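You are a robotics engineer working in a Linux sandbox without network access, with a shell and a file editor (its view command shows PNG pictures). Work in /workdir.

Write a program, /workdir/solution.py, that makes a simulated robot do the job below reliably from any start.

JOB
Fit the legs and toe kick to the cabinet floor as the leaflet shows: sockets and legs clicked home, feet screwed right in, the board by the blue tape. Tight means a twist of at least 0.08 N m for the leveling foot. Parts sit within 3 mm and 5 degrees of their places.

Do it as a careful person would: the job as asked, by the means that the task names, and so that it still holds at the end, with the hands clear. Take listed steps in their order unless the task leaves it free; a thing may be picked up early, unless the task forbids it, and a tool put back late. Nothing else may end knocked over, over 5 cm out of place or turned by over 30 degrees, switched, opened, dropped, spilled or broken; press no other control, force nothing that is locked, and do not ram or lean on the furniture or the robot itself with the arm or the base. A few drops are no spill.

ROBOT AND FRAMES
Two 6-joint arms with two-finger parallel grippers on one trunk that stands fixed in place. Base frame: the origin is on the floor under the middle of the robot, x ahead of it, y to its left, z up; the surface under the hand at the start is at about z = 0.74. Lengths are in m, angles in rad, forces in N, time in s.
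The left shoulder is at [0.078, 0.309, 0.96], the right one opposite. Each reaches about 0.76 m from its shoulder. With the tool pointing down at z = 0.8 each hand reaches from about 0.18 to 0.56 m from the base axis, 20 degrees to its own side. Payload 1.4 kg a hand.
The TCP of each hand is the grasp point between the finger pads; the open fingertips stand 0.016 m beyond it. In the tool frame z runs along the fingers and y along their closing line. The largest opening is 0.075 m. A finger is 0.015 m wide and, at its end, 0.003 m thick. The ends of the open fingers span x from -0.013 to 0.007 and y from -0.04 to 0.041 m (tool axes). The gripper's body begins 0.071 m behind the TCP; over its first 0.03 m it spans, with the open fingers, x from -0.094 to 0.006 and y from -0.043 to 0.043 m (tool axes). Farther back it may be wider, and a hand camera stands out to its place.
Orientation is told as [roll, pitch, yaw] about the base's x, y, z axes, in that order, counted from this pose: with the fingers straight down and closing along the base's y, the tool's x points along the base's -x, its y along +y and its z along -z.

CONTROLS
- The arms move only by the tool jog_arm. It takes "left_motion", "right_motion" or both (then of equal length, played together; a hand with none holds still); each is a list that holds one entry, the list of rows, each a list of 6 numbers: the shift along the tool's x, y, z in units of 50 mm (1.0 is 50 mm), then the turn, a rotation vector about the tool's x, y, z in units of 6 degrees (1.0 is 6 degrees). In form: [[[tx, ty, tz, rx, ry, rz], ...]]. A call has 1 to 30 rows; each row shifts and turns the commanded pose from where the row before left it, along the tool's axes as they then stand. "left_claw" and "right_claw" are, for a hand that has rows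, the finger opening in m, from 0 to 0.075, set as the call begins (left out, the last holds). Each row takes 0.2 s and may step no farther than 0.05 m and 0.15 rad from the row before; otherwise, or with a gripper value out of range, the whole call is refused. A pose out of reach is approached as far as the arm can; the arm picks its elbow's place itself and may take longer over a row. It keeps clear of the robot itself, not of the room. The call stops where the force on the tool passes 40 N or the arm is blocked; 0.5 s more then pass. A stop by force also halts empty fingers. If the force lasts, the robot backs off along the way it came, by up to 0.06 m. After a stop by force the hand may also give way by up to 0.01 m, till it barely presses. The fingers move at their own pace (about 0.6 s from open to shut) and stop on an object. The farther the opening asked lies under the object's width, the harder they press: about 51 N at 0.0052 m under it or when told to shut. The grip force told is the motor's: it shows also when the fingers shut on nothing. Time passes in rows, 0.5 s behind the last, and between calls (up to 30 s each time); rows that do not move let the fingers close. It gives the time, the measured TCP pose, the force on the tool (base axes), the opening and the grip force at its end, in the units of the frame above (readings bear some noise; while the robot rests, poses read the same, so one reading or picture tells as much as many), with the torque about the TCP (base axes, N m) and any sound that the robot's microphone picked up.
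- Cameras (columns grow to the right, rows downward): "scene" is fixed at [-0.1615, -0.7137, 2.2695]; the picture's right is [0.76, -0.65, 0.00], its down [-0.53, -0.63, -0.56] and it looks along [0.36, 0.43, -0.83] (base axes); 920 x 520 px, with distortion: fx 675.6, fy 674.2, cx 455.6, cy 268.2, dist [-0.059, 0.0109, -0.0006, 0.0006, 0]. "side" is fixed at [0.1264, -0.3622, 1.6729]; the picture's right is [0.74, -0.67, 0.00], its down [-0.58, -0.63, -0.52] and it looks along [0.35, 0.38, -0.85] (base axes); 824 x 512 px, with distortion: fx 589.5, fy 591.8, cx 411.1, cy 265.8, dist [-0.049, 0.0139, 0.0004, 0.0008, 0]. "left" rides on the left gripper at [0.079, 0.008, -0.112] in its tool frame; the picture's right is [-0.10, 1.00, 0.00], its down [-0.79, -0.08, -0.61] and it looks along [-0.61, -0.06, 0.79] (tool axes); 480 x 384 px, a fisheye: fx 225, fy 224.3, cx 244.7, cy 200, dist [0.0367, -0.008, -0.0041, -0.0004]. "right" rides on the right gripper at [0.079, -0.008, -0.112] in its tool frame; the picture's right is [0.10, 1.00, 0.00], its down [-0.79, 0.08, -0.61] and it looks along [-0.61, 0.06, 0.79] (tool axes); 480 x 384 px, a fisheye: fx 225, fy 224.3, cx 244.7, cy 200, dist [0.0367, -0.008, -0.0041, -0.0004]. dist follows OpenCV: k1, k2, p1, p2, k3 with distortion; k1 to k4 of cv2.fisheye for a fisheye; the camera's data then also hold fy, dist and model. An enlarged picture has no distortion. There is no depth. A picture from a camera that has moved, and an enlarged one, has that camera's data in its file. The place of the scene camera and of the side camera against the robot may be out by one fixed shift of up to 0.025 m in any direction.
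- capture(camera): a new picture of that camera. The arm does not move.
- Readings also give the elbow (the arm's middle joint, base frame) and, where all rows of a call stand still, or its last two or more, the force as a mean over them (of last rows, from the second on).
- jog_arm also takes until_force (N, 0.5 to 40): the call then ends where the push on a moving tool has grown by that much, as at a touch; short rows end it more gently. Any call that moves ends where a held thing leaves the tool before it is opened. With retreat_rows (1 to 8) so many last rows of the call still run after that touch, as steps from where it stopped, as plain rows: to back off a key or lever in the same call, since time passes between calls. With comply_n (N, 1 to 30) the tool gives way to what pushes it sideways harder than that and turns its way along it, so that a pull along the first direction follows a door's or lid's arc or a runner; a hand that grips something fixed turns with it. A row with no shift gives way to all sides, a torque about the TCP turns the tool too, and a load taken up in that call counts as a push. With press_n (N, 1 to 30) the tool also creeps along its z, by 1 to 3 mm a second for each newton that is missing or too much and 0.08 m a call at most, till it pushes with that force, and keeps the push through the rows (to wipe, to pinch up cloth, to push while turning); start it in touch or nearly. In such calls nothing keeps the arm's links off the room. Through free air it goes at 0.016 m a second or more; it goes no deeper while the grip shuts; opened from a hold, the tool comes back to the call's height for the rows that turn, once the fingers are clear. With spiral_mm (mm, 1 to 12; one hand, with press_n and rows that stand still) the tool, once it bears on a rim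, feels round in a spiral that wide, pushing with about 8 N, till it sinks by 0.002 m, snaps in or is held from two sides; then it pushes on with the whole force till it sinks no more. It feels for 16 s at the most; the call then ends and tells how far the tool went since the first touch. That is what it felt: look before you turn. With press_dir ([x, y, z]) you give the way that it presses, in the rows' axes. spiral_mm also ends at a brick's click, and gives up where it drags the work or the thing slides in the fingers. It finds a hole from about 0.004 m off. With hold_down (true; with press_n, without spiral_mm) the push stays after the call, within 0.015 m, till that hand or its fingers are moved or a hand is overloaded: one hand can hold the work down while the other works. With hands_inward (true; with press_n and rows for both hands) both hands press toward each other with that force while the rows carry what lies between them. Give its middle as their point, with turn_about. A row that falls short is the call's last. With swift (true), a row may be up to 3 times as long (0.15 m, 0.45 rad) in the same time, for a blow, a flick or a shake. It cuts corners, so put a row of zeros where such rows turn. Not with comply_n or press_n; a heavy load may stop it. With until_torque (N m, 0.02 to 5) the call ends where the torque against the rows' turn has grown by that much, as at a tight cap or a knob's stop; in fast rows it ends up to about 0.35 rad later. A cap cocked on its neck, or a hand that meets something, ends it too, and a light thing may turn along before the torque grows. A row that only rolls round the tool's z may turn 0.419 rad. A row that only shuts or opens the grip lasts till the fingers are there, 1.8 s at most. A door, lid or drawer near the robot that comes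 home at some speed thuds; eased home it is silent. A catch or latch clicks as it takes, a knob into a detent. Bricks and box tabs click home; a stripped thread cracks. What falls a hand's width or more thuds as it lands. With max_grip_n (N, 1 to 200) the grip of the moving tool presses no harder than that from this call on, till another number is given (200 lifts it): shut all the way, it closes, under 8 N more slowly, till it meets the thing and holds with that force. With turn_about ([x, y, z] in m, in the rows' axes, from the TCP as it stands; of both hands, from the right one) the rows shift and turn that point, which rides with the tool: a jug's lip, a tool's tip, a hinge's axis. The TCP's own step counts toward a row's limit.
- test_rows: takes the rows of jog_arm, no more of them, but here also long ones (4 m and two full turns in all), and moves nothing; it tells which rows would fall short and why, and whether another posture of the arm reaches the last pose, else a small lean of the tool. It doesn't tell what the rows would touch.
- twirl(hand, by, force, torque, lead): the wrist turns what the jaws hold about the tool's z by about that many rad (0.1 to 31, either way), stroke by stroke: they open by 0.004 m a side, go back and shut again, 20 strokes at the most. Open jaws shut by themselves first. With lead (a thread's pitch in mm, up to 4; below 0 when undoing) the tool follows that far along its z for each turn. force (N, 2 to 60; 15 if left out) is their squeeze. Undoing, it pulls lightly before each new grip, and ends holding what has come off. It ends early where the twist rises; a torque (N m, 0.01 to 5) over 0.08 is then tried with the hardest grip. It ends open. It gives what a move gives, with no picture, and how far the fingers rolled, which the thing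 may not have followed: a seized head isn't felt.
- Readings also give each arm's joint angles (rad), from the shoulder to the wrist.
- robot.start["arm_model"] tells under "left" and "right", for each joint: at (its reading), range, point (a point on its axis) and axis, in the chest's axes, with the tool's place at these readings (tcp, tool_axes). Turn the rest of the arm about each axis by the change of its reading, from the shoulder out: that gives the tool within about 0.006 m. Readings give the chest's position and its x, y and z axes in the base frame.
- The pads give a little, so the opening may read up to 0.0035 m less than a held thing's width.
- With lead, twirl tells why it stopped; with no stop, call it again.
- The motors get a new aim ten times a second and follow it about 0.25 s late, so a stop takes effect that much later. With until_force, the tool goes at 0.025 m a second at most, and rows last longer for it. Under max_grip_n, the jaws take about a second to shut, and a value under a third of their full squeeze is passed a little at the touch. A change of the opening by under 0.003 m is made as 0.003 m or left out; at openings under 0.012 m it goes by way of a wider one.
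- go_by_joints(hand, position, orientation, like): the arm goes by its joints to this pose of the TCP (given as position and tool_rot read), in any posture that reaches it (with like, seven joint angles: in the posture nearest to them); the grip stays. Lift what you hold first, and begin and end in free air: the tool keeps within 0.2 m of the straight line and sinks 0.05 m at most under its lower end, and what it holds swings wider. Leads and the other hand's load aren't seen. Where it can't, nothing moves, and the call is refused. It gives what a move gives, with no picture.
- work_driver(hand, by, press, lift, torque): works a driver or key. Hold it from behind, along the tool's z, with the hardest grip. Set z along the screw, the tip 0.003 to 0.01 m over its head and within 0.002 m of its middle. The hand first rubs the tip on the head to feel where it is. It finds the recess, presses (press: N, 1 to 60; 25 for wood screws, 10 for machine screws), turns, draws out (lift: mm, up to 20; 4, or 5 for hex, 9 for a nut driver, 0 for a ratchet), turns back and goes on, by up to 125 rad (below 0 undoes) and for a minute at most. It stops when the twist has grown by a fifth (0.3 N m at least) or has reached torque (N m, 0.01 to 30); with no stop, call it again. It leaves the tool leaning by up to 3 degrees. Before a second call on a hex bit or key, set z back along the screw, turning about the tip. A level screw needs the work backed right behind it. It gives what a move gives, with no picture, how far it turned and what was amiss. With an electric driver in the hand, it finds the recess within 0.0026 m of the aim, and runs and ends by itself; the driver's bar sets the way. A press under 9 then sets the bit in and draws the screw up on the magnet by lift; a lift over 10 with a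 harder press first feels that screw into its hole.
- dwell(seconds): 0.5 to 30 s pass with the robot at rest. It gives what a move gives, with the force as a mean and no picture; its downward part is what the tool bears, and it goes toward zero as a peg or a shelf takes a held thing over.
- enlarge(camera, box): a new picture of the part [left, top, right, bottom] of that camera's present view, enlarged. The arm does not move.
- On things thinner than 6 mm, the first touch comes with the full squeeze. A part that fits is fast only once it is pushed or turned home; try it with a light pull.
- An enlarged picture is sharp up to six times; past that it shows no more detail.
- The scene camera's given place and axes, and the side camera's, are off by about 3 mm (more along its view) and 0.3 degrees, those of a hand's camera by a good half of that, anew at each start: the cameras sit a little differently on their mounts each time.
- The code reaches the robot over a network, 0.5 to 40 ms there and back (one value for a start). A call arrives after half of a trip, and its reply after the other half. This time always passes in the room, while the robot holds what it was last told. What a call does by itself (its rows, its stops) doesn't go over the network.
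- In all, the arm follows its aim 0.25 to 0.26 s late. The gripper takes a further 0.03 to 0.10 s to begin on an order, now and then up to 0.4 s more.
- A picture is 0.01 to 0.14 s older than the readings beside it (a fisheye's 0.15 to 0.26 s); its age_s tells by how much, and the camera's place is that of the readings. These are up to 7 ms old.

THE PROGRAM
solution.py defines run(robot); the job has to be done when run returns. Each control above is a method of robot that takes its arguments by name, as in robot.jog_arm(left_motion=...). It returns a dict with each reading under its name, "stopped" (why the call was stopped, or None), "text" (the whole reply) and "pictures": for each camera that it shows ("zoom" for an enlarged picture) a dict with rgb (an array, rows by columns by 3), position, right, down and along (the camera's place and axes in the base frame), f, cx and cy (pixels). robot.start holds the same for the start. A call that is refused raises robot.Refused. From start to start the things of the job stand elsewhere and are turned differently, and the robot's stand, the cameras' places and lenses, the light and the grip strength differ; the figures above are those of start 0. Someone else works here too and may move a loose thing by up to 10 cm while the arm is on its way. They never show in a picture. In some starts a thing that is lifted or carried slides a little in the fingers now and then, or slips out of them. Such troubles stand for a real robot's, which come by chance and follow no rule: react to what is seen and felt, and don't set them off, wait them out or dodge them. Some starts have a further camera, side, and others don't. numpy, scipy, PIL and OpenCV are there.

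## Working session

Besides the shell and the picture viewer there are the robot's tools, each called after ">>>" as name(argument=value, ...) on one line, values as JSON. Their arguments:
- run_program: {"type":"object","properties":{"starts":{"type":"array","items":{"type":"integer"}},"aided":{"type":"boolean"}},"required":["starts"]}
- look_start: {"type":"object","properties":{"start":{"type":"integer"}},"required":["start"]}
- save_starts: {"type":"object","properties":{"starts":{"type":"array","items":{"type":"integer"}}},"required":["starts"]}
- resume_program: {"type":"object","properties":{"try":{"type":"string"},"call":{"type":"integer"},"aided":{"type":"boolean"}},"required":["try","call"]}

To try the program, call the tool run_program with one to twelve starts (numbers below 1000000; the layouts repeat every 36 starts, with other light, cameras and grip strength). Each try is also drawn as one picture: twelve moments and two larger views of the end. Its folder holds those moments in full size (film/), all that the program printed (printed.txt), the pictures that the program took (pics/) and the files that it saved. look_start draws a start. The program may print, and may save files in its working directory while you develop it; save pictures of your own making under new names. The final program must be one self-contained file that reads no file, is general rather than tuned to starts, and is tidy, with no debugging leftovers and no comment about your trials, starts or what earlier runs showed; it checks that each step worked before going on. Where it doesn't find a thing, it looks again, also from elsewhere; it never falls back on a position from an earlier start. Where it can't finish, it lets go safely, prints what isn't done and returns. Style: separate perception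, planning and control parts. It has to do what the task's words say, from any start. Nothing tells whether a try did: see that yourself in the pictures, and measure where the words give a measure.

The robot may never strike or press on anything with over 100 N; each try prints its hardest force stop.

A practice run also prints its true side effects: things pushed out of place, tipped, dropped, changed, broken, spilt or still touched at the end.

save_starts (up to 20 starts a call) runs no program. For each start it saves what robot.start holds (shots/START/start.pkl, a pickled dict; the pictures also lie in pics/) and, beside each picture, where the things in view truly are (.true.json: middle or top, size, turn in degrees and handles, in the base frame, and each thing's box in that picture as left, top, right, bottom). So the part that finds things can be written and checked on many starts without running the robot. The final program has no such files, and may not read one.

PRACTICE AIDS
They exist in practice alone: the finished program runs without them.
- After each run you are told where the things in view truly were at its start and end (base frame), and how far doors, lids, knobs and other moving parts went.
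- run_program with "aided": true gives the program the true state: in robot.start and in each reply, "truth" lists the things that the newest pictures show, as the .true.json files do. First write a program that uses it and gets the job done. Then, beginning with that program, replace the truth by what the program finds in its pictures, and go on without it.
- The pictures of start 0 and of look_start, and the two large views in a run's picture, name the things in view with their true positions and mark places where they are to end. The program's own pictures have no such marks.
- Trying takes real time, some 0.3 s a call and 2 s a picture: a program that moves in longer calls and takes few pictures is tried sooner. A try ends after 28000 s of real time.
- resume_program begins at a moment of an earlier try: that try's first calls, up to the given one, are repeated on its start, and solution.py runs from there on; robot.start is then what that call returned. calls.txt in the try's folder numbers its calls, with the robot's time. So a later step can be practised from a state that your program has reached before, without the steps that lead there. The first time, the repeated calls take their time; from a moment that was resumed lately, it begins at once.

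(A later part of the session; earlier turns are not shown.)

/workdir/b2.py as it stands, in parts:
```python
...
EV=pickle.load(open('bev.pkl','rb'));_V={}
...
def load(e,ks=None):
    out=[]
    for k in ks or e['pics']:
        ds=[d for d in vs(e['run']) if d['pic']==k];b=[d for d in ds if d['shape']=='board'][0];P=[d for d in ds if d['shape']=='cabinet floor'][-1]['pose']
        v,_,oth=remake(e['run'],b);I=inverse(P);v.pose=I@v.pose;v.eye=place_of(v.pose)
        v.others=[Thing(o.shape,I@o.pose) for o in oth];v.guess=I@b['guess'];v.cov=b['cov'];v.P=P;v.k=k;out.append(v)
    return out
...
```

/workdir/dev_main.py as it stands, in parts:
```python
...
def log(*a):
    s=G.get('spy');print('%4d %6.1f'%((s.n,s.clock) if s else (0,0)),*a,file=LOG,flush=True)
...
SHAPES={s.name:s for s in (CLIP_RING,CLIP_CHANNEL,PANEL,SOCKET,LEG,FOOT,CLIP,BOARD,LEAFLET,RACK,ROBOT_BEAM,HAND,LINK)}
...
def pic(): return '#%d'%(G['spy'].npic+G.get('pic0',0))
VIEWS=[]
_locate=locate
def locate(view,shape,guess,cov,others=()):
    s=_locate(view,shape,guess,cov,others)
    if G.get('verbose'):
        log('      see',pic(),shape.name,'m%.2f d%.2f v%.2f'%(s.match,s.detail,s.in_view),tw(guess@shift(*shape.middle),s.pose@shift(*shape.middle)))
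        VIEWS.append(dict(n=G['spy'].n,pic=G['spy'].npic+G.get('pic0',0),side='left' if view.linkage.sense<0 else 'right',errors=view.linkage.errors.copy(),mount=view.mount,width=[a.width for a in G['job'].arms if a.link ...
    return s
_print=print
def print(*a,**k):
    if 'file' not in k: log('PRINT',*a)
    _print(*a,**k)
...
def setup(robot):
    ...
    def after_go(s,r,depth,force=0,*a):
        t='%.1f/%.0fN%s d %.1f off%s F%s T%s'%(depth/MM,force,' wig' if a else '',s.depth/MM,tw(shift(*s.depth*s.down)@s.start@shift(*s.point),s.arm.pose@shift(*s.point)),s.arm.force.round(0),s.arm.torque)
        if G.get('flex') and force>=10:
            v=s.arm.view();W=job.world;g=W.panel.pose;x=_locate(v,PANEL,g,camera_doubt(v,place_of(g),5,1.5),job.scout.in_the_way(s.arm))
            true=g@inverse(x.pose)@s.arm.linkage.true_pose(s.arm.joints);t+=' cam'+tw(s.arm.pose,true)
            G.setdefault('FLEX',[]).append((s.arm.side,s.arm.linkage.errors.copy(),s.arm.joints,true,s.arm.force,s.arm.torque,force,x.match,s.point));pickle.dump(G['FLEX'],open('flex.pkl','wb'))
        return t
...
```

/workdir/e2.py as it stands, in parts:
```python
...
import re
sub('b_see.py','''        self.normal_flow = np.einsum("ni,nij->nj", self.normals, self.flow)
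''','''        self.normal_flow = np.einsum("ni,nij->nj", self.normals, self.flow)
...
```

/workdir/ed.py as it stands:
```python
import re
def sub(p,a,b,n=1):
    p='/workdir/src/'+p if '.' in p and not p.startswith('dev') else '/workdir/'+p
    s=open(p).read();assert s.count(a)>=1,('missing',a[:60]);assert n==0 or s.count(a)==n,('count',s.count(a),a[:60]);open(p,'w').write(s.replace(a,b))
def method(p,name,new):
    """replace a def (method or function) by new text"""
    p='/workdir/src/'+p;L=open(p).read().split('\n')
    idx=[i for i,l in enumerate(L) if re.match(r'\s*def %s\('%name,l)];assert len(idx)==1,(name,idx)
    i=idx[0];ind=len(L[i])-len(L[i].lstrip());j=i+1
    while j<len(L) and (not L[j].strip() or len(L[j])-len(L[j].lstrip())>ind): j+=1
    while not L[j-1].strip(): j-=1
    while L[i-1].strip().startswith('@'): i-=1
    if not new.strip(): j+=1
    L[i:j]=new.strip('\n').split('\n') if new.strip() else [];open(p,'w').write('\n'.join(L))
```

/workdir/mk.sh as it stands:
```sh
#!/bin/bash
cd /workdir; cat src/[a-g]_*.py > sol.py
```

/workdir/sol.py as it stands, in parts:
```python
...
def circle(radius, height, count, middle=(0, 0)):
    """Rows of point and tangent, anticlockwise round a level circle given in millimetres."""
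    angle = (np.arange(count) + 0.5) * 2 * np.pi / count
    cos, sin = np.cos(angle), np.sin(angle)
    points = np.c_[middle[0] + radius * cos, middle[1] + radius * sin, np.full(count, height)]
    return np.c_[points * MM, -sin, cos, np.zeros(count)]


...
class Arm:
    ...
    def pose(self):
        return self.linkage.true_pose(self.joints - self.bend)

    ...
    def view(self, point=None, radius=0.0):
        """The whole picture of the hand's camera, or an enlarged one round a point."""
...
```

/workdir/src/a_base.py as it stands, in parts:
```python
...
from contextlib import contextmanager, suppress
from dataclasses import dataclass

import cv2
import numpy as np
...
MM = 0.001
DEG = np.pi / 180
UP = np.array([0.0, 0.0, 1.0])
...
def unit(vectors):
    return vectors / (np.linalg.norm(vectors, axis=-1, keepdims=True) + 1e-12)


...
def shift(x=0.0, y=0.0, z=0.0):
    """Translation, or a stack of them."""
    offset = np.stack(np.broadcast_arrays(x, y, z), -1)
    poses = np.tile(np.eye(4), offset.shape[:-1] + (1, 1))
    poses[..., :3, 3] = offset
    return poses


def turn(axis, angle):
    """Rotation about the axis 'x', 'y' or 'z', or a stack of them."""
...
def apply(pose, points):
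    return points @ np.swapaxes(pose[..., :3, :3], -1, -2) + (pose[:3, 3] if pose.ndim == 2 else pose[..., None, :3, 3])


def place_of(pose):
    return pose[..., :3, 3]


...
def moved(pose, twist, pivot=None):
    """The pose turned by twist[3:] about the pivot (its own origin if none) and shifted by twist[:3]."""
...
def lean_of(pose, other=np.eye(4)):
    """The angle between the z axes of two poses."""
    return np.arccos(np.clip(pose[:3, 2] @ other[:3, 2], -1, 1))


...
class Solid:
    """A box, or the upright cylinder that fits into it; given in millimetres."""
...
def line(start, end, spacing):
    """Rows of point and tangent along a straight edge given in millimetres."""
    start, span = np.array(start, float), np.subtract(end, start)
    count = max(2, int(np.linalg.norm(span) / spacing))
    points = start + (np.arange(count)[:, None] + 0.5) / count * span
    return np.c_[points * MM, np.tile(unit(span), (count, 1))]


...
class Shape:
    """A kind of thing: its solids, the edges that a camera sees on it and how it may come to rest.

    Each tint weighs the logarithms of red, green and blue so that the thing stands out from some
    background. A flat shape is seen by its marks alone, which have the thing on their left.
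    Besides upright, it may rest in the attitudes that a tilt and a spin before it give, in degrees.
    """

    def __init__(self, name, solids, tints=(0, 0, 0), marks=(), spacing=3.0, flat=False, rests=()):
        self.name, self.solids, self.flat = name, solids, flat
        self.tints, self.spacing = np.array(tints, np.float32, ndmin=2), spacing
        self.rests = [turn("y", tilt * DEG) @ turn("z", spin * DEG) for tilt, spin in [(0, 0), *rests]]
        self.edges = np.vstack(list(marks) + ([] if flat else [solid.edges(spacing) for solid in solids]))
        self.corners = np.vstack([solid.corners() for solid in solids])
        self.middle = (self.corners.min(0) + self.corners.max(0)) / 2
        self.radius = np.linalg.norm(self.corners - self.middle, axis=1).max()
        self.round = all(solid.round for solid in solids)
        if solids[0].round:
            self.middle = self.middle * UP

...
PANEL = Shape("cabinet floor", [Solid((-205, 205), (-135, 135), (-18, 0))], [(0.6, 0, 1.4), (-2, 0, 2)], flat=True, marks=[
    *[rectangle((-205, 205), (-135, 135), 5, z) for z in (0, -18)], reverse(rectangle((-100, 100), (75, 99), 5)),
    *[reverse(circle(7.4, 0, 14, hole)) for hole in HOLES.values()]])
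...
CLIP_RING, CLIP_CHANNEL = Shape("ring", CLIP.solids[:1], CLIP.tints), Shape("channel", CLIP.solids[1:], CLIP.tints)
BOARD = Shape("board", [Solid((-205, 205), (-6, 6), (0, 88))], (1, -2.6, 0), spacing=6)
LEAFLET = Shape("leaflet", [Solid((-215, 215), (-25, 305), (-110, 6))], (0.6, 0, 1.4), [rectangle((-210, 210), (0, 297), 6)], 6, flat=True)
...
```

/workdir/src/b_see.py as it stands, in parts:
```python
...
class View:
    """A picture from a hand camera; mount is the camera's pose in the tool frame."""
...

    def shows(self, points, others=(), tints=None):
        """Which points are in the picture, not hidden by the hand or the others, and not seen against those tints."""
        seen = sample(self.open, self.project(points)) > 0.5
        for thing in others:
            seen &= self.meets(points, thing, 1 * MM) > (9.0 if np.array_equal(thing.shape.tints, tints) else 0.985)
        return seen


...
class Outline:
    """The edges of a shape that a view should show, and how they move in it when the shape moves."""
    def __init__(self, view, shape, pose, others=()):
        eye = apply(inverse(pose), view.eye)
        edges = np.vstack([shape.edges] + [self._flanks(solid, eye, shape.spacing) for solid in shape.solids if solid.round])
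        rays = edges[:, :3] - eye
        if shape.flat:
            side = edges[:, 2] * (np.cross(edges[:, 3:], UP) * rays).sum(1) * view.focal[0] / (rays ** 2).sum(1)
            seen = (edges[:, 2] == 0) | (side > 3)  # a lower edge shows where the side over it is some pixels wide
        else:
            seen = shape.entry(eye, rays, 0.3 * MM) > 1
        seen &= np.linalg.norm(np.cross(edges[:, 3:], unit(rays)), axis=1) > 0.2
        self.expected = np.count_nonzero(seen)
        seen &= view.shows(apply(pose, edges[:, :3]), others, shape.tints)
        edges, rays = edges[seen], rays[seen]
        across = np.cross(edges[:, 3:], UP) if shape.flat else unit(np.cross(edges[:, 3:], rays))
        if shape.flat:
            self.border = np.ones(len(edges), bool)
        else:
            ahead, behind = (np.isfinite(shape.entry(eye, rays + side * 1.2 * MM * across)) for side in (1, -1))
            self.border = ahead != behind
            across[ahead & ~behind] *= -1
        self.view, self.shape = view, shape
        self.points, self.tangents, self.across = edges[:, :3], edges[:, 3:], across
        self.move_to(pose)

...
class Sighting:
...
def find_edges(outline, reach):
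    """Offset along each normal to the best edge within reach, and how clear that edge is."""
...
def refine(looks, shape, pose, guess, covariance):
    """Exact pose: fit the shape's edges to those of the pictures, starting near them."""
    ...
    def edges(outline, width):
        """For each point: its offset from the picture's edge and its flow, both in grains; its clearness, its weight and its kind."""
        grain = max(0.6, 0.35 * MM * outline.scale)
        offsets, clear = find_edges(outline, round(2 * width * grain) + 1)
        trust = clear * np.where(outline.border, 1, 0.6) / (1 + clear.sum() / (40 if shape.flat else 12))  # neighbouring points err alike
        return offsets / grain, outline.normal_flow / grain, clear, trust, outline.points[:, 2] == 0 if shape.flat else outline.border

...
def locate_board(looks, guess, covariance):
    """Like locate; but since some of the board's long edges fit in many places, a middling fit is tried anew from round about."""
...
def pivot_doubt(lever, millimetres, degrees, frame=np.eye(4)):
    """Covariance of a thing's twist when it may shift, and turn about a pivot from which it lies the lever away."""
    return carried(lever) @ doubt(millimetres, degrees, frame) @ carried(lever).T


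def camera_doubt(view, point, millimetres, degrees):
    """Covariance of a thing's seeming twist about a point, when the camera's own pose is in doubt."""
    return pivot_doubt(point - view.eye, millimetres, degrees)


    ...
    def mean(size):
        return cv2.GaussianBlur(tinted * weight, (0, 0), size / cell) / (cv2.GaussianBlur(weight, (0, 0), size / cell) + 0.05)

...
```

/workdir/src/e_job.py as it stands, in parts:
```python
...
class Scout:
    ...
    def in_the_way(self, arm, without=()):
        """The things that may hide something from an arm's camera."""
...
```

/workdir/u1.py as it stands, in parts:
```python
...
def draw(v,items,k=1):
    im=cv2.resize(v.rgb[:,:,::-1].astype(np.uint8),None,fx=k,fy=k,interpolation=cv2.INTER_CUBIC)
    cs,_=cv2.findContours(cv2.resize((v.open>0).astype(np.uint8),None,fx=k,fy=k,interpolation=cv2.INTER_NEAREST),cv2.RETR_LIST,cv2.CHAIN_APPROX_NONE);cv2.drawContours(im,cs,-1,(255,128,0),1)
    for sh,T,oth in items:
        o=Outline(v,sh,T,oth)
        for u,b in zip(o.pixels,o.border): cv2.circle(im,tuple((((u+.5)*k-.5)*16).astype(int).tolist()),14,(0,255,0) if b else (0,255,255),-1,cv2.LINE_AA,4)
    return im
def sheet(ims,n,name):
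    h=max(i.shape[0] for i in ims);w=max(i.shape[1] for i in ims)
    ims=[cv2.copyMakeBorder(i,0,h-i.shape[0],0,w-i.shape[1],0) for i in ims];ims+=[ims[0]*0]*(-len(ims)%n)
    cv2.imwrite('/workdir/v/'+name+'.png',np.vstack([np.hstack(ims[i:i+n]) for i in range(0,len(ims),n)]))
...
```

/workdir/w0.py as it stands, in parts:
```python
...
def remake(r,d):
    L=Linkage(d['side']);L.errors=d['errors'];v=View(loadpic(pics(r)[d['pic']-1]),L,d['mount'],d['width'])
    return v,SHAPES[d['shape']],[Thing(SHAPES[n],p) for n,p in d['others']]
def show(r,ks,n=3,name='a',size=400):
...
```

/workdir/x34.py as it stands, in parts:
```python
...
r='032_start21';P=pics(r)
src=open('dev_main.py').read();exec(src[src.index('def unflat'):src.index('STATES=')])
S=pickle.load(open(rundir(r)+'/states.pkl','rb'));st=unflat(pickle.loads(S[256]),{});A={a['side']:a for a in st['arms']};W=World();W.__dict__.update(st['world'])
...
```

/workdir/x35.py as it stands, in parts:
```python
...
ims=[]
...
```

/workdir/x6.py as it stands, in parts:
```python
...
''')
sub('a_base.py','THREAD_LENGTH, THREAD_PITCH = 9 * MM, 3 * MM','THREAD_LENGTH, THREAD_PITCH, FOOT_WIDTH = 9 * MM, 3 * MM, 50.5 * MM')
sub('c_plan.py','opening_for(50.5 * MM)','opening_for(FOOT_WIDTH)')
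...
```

```bash
cd /workdir; python - <<'E'
from ed import *
sub('a_base.py','from dataclasses import dataclass\n','from dataclasses import dataclass\nfrom functools import cached_property\n')
sub('dev_main.py','''def locate(view,shape,guess,cov,others=()):
    s=_locate(view,shape,guess,cov,others)
    if G.get('verbose'):
        log('      see',pic(),''','''_vi=View.__init__
def _vinit(s,*a): _vi(s,*a);s.pic=G['spy'].npic+G.get('pic0',0) if 'spy' in G else 0
View.__init__=_vinit
def locate(looks,shape,guess,cov):
  s=_locate(looks,shape,guess,cov)
  if G.get('verbose'):
        log('      see',*['#%d'%v.pic for v in looks],''')
sub('dev_main.py','''        VIEWS.append(dict(n=G['spy'].n,pic=G['spy'].npic+G.get('pic0',0),''','''        for view,others in looks.items(): VIEWS.append(dict(n=G['spy'].n,pic=view.pic,cam=view.pose.copy(),''')
sub('dev_main.py','''for o in others]))
    return s''','''for o in others]))
  return s''')
sub('dev_main.py','_locate(v,PANEL,g,camera_doubt(v,place_of(g),5,1.5),job.scout.in_the_way(s.arm))','_locate({v:job.scout.in_the_way(s.arm)},PANEL,g,camera_doubt(v,place_of(g),5,1.5))')
sub('../w0.py',"    return v,SHAPES","    if 'cam' in d: v.pose=d['cam'];v.eye=place_of(v.pose)\n    return v,SHAPES")
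E
./mk.sh; cat > b3.py <<'E'
from b2 import *
import sys
tints={'old':[(1,-2.6,0)],'chroma':[(4,-6.4,2.4)],'mix':[(3.6,-6.4,2.4)],'chroma6':[(6,-9.6,3.6)],'two':[(4,-6.4,2.4),(0,-.3,-.5)]}
rng=np.random.default_rng(0);E=[e for e in EV if e['kind'] in('gauge_held_board','gauge_left_board') and e['run'][:3]!='039'][int(sys.argv[1])::4]
R={k:[] for k in tints}
for e in E:
    V=load(e,e['pics'][:2]);left=e['kind']=='gauge_left_board';looks={v:v.others for v in V}
    T=shift(*e['c']*MM)@turn('z',e['yaw']*DEG*0)@turn('x',(-1 if left else 1)*e['tilt']*DEG)@shift(0,0,-44*MM)
    if not left and e['c'][1]>130: T=shift(*e['c']*MM)@turn('z',e['yaw']*DEG)@turn('x',e['tilt']*DEG)@shift(0,0,-44*MM)
    cov=pivot_doubt(BOARD.middle,(5,.8,.7),(4,.2,.2),T) if left else pivot_doubt(-30*MM*UP,(6,2,4),(1.8,2,.8),T)
    g=moved(T,rng.multivariate_normal(np.zeros(6),cov)*.8,apply(T,BOARD.middle))
    for k,t in tints.items():
        BOARD.tints=np.array(t,np.float32);s=locate_board(looks,g,cov)
        R[k].append((e['run'],e['n'],left,s.match,*(apply(s.pose,BOARD.middle)/MM-e['c']),lean_of(s.pose)/DEG-e['tilt']))
pickle.dump(R,open('b3_%s.pkl'%sys.argv[1],'wb'))
E
export OMP_NUM_THREADS=1; time (python b3.py 0 & python b3.py 1; wait); cat > b4.py <<'E'
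import pickle,numpy as np,glob
np.set_printoptions(precision=2,suppress=True,linewidth=200)
Rs=[pickle.load(open(f,'rb')) for f in glob.glob('b3_*.pkl')]
for k in Rs[0]:
    R=[x for r in Rs for x in r[k]];A=np.array([x[3:] for x in R]);bad=(np.abs(A[:,1:])>[3.5,2.5,3,2.5]).any(1)
    print(k,len(A),'bad',bad.sum(),'match',np.percentile(A[:,0],[5,25,50]),'mean',A[~bad,1:].mean(0),'sd',A[~bad,1:].std(0))
    import sys
    if k in sys.argv:
        for x,b in zip(R,bad):
            if b: print('  ',x[:3],np.array(x[3:]))
E
python b4.py chroma
```

```text
old 111 bad 14 match [0.64 0.73 0.8 ] mean [-0.27 -0.07  0.26  0.21] sd [1.03 0.62 0.99 0.69]
chroma 111 bad 8 match [0.65 0.73 0.8 ] mean [-0.32 -0.03  0.21  0.2 ] sd [1.19 0.65 1.04 0.71]
   ('044_start38', 277, False) [ 0.65 -5.17 -0.1  -0.31  1.63]
   ('052_start82', 369, False) [ 0.57  5.28 -2.16  2.27  0.82]
   ('052_start91', 349, False) [  0.74 -17.06  -0.92   1.18  -0.71]
   ('052_start80', 340, False) [ 0.6   2.38  0.11 -7.15 -0.22]
   ('052_start80', 363, False) [ 0.83 -3.65 -0.78  3.78  2.34]
   ('052_start82', 355, False) [ 0.43  2.6  -5.31 -0.58 -1.5 ]
   ('052_start91', 345, False) [  0.7  -18.64  -0.95   2.2    0.24]
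   ('052_start93', 378, False) [ 0.72 -0.03  3.02 -3.23  0.32]
mix 111 bad 12 match [0.66 0.75 0.81] mean [-0.28 -0.08  0.25  0.19] sd [1.07 0.64 0.98 0.71]
chroma6 111 bad 8 match [0.67 0.78 0.84] mean [-0.28 -0.08  0.25  0.22] sd [1.14 0.66 1.05 0.7 ]
two 111 bad 13 match [0.68 0.77 0.84] mean [-0.27 -0.08  0.29  0.23] sd [1.09 0.63 0.99 0.68]
real	2m49.699s
user	5m28.000s
sys	0m1.429s
```

```bash
cd /workdir; cat > b5.py <<'E'
from b2 import *
import sys
BOARD.tints=np.array([(5,-8,3)],np.float32);ims=[]
for run,n in eval(sys.argv[1]):
    e=[e for e in EV if e['run']==run and e['n']==n][0]
    V=load(e,e['pics'][:2]);left=e['kind']=='gauge_left_board';looks={v:v.others for v in V}
    T=shift(*e['c']*MM)@turn('x',(-1 if left else 1)*e['tilt']*DEG)@shift(0,0,-44*MM)
    cov=pivot_doubt(-30*MM*UP,(6,2,4),(1.8,2,.8),T);s=refine(looks,BOARD,T,T,cov);print(s.match,apply(s.pose,BOARD.middle)/MM-e['c'])
    for v in V:
        k=500/v.size[1];im=draw(v,[],k);o=Outline(v,BOARD,s.pose,v.others);off,cl=find_edges(o,2)
        for u,b,f,c in zip(o.pixels,o.border,off,cl): cv2.circle(im,tuple((((u+.5)*k-.5)*16).astype(int).tolist()),14,((0,255,0) if abs(f)<1 and c>.4 else (255,0,255) if c>.4 else (0,0,255)) if b else (0,255,255),-1,cv2.LINE_AA,4)
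        ims.append(im)
sheet(ims,2,'a')
E
OMP_NUM_THREADS=1 python b5.py "[('052_start91',349),('052_start80',340),('044_start38',277)]"
```

```text
0.8345323741007195 [-0.1633 -0.7808  0.7914]
0.6628571428571428 [ 0.8626 -1.3676 -0.2108]
0.6477987421383647 [-1.1424  0.5303 -1.7006]
```

View /workdir/v/a.png

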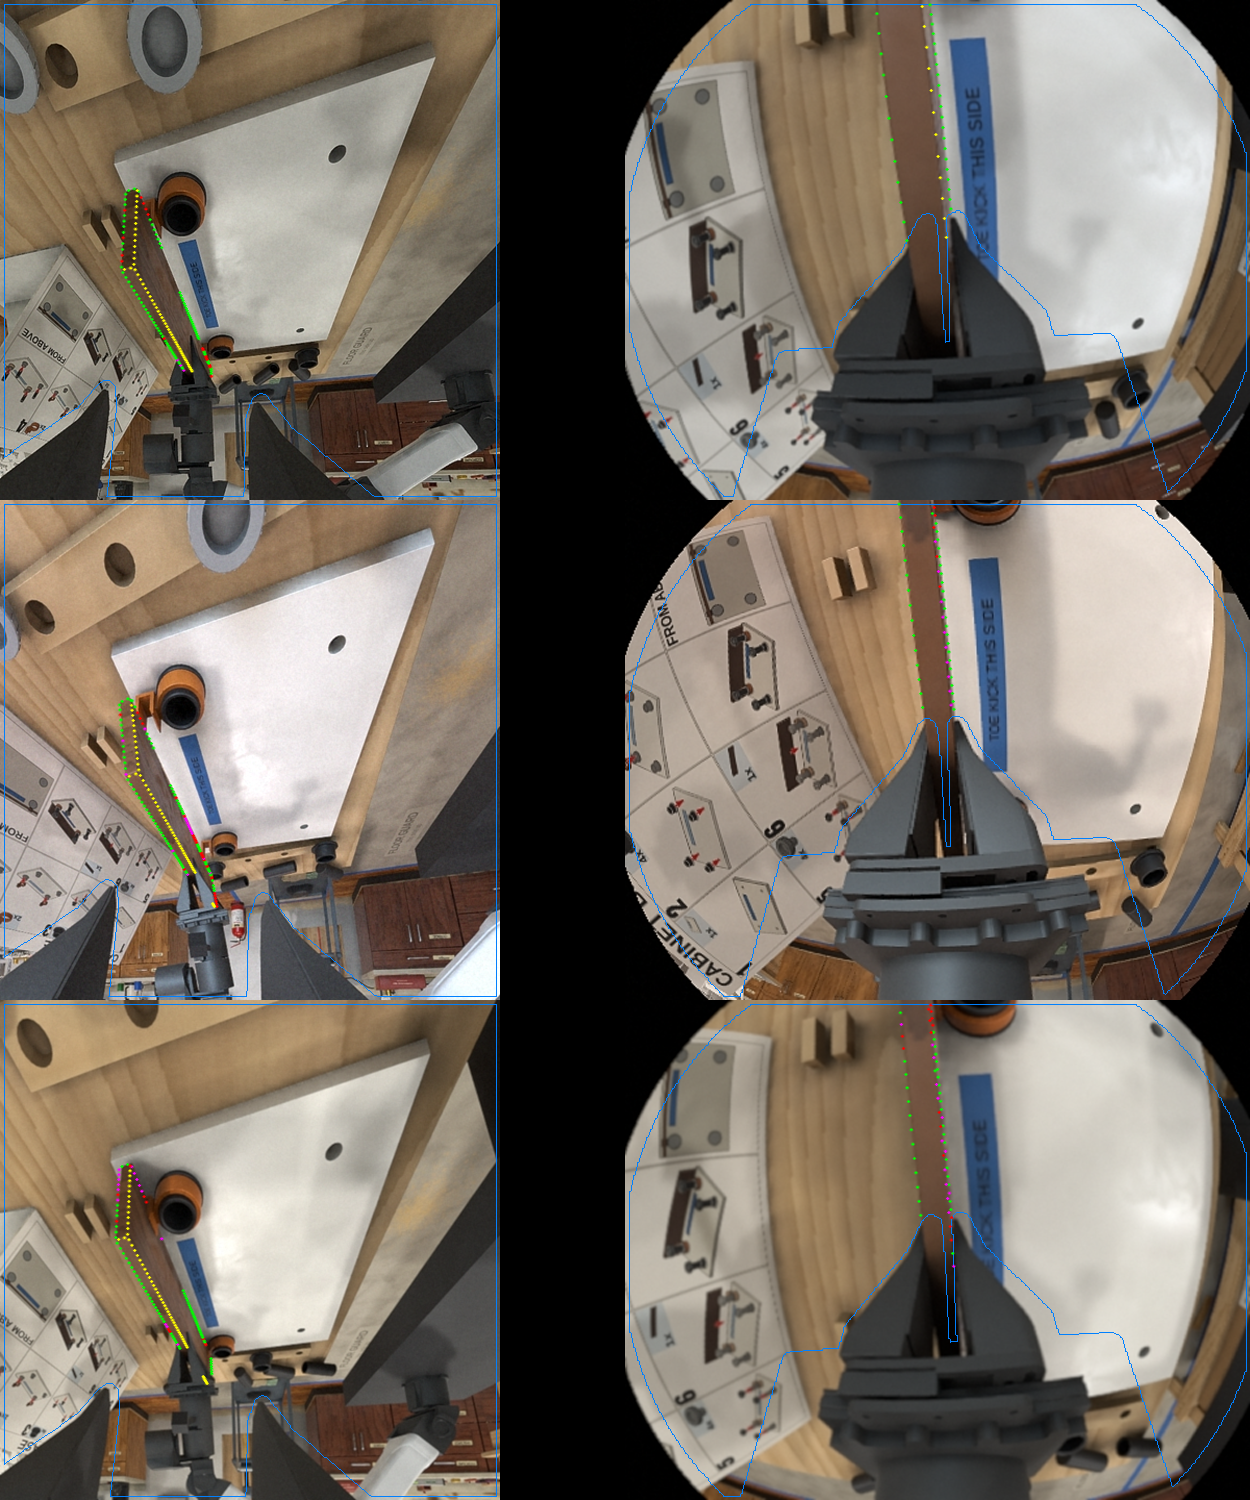

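```bash
cd /workdir; grep -n "^HAND\b\|^LINK\|^def unit" -A1 src/a_base.py; python - <<'E'
from ed import *
sub('a_base.py','BOARD = Shape("board", [Solid((-205, 205), (-6, 6), (0, 88))], (1, -2.6, 0), spacing=6)',
'''BOARD = Shape("board", [Solid((-205, 205), (-6, 6), (0, 88))], (6, -9.6, 3.6), spacing=6, grain=0.7, marks=[
    line((x, *start), (x, *end), spacing) for x in (-205, 205) for start, end, spacing in [
        ((-6, 0), (-6, 88), 5), ((6, 0), (6, 88), 5), ((-6, 0), (6, 0), 1.2), ((-6, 88), (6, 88), 1.2)]])''')
sub('a_base.py','spacing=3.0, flat=False, rests=()):\n        self.name, self.solids, self.flat = name, solids, flat','spacing=3.0, flat=False, rests=(), grain=0.35):\n        self.name, self.solids, self.flat, self.grain = name, solids, flat, grain * MM')
sub('a_base.py','''in degrees.
    """

    def __init__(self, name, solids''','''in degrees.
    The grain is how closely its edges can be expected to fit a picture, in millimetres.
    """

    def __init__(self, name, solids''')
sub('b_see.py','max(0.6, 0.35 * MM * outline.scale)','max(0.6, shape.grain * outline.scale)')
sub('b_see.py','''    def shows(self, points, others=(), tints=None):
        """Which points are in the picture, not hidden by the hand or the others, and not seen against those tints."""''','''    def shows(self, points, others=(), tint=np.zeros(3)):
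        """Which points are in the picture, not hidden by the hand or the others, and not seen against a like tint."""''')
sub('b_see.py','(9.0 if np.array_equal(thing.shape.tints, tints) else 0.985)','(9.0 if unit(thing.shape.tints[0]) @ unit(tint) > 0.85 else 0.985)')
sub('b_see.py','others, shape.tints)\n','others, shape.tints[0])\n')
E
./mk.sh; sed -i "s/^tints=.*/tints={'chroma6':[(6,-9.6,3.6)],'c8':[(8,-12.8,4.8)],'two':[(6,-9.6,3.6),(0,-.3,-.5)],'m':[(5.7,-9.6,3.6)],'w':[(6,-9,3)]}/" b3.py; export OMP_NUM_THREADS=1; python b3.py 0 & python b3.py 1; wait; python b4.py chroma6 two
```

```text
32:def unit(vectors):
33-    return vectors / (np.linalg.norm(vectors, axis=-1, keepdims=True) + 1e-12)
--
348:HAND = Shape("hand", [HAND_BODY, Solid((-40, 9), (-18, 18), (-66, 16)), Solid((-85, 105), (-30, 30), (-170, -100))], spacing=99)
349:LINK = Shape("link", [Solid((-42, 42), (-42, 42), (-42, 42))], spacing=99)
350-WIDEST = 0.075
chroma6 111 bad 8 match [0.68 0.81 0.87] mean [-0.27 -0.03  0.28  0.21] sd [1.02 0.64 1.08 0.66]
   ('052_start82', 369, False) [ 0.57  3.96 -1.23 -1.36  1.49]
   ('052_start91', 349, False) [ 0.8  -5.12 -1.07  1.07  0.22]
   ('044_start54', 395, False) [ 0.54 -1.94  1.13 -3.28 -0.3 ]
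   ('052_start80', 340, False) [ 0.68 -1.13 -0.02 -6.24 -0.18]
   ('052_start80', 363, False) [ 0.93 -1.74 -0.59  3.06  1.75]
   ('052_start82', 355, False) [ 0.48 -1.8  -5.25 -1.35 -1.4 ]
   ('052_start91', 345, False) [ 0.75 -4.28 -1.12  1.99  0.8 ]
   ('052_start93', 378, False) [ 0.72  0.29  3.23 -3.42  0.12]
c8 111 bad 9 match [0.68 0.83 0.88] mean [-0.28 -0.04  0.26  0.21] sd [1.02 0.64 1.06 0.66]
two 111 bad 8 match [0.72 0.83 0.89] mean [-0.29 -0.1   0.33  0.19] sd [1.08 0.62 1.08 0.7 ]
   ('044_start54', 442, False) [0.79 1.39 0.53 3.02 0.09]
   ('052_start82', 369, False) [ 0.59  5.03 -0.77 -3.59  2.9 ]
   ('052_start91', 349, False) [ 0.82 -4.43 -1.03  1.02  0.05]
   ('044_start54', 395, False) [ 0.63 -0.52  1.58 -3.57 -0.26]
   ('052_start80', 340, False) [ 0.65  1.36  0.07 -7.13 -0.21]
   ('052_start82', 355, False) [ 0.5  -1.08 -5.8  -2.5  -2.14]
   ('052_start91', 345, False) [ 0.79 -4.33 -1.13  1.99  0.81]
   ('052_start93', 378, False) [ 0.76  0.62  3.35 -3.55  0.04]
m 111 bad 9 match [0.68 0.82 0.87] mean [-0.25 -0.03  0.24  0.2 ] sd [1.02 0.64 1.09 0.69]
w 111 bad 7 match [0.66 0.83 0.88] mean [-0.3  -0.04  0.29  0.21] sd [1.09 0.64 1.08 0.68]
```

```bash
cd /workdir; ls; wc src/*.py; cat mk.sh dv.sh lg.sh ed.py
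```

```text
__pycache__
b1.py
b2.py
b3.py
b3_0.pkl
b3_1.pkl
b4.py
b5.py
bev.pkl
cal.pkl
cal2.pkl
dev_1.py
dev_2.py
dev_b.py
dev_c.py
dev_f.py
dev_head.py
dev_lean.py
dev_main.py
dev_r.py
dev_s.py
dev_survey.py
dev_t.py
dev_x.py
dev_y.py
devcam.py
devexp.py
devkin.py
devlib.py
dv.sh
e1.py
e2.py
ed.py
lg.sh
lib_truth.py
log.txt
m0.txt
m1.txt
mk.sh
mock.py
mont.py
pics
runs
shots
show_truth.py
sol.py
solution.py
src
src_bak1
src_bak10
src_bak11
src_bak12
src_bak2
src_bak3
src_bak4
src_bak5
src_bak6
src_bak7
src_bak8
src_bak9
start0
t1.py
t2.py
t3.py
t4.py
t5.py
t6.py
t7.py
t8.py
t9.py
u1.py
u2.py
u3.py
u4.py
u5.py
u6.py
u7.py
u8.py
u9.py
v
w0.py
w1.py
w2.py
w3.py
w4.py
w5.py
w6.py
x1.py
x10.py
x11.py
x12.py
x13.py
x14.py
x15.py
x16.py
x17.py
x18.py
x19.py
x2.py
x20.py
x21.py
x22.py
x23.py
x24.py
x25.py
x26.py
x27.py
x28.py
x29.py
x3.py
x30.py
x31.py
x32.py
x33.py
x34.py
x35.py
x4.py
x40.py
x41.py
x42.py
x43.py
x44.py
x45.py
x46.py
x47.py
x5.py
x6.py
x7.py
x8.py
x9.py
y1.py
y2.py
z1.py
z2.py
z3.py
z4.py
z5.py
   476   3318  23931 src/a_base.py
   454   3217  26461 src/b_see.py
   477   3809  29342 src/c_plan.py
   298   1852  16119 src/d_act.py
   403   2680  23892 src/e_job.py
   513   3167  27085 src/f_fit.py
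   167    664   6976 src/g_job.py
  2788  18707 153806 total
#!/bin/bash
cd /workdir; cat src/[a-g]_*.py > sol.py
#!/bin/bash
cd /workdir; ./mk.sh; cat sol.py dev_head.py dev_main.py $1 > solution.py; python -c "import solution"
#!/bin/bash
# lg.sh run from to [see]
f=$(ls -d /workdir/runs/$1*|head -1)/log.txt
if [ -z "$4" ]; then awk -v a=$2 -v b=$3 '$1>=a && $1<=b' $f | grep -v -e " see " -e "CHECKP" -e back_off; else awk -v a=$2 -v b=$3 '$1>=a && $1<=b' $f; fi | sed -E 's/^ *([0-9]+) +[0-9.]+ +/\1 /; s/the force on the tool changed.*\| None/force/; s/^([0-9]+) ! .*(force)/\1 !\2/; s/ +/ /g; s/F\[ /F[/' | sed -E "s/socket\(/s(/g; s/leg\(/l(/g; s/foot\(/f(/g; s/clip\(/c(/g; s/cabinet floor/panel/; s/height_of_load/hgt/" | cut -c1-150
import re
def sub(p,a,b,n=1):
    p='/workdir/src/'+p if '.' in p and not p.startswith('dev') else '/workdir/'+p
    s=open(p).read();assert s.count(a)>=1,('missing',a[:60]);assert n==0 or s.count(a)==n,('count',s.count(a),a[:60]);open(p,'w').write(s.replace(a,b))
def method(p,name,new):
    """replace a def (method or function) by new text"""
    p='/workdir/src/'+p;L=open(p).read().split('\n')
    idx=[i for i,l in enumerate(L) if re.match(r'\s*def %s\('%name,l)];assert len(idx)==1,(name,idx)
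    i=idx[0];ind=len(L[i])-len(L[i].lstrip());j=i+1
    while j<len(L) and (not L[j].strip() or len(L[j])-len(L[j].lstrip())>ind): j+=1
    while not L[j-1].strip(): j-=1
    while L[i-1].strip().startswith('@'): i-=1
    if not new.strip(): j+=1
    L[i:j]=new.strip('\n').split('\n') if new.strip() else [];open(p,'w').write('\n'.join(L))
```

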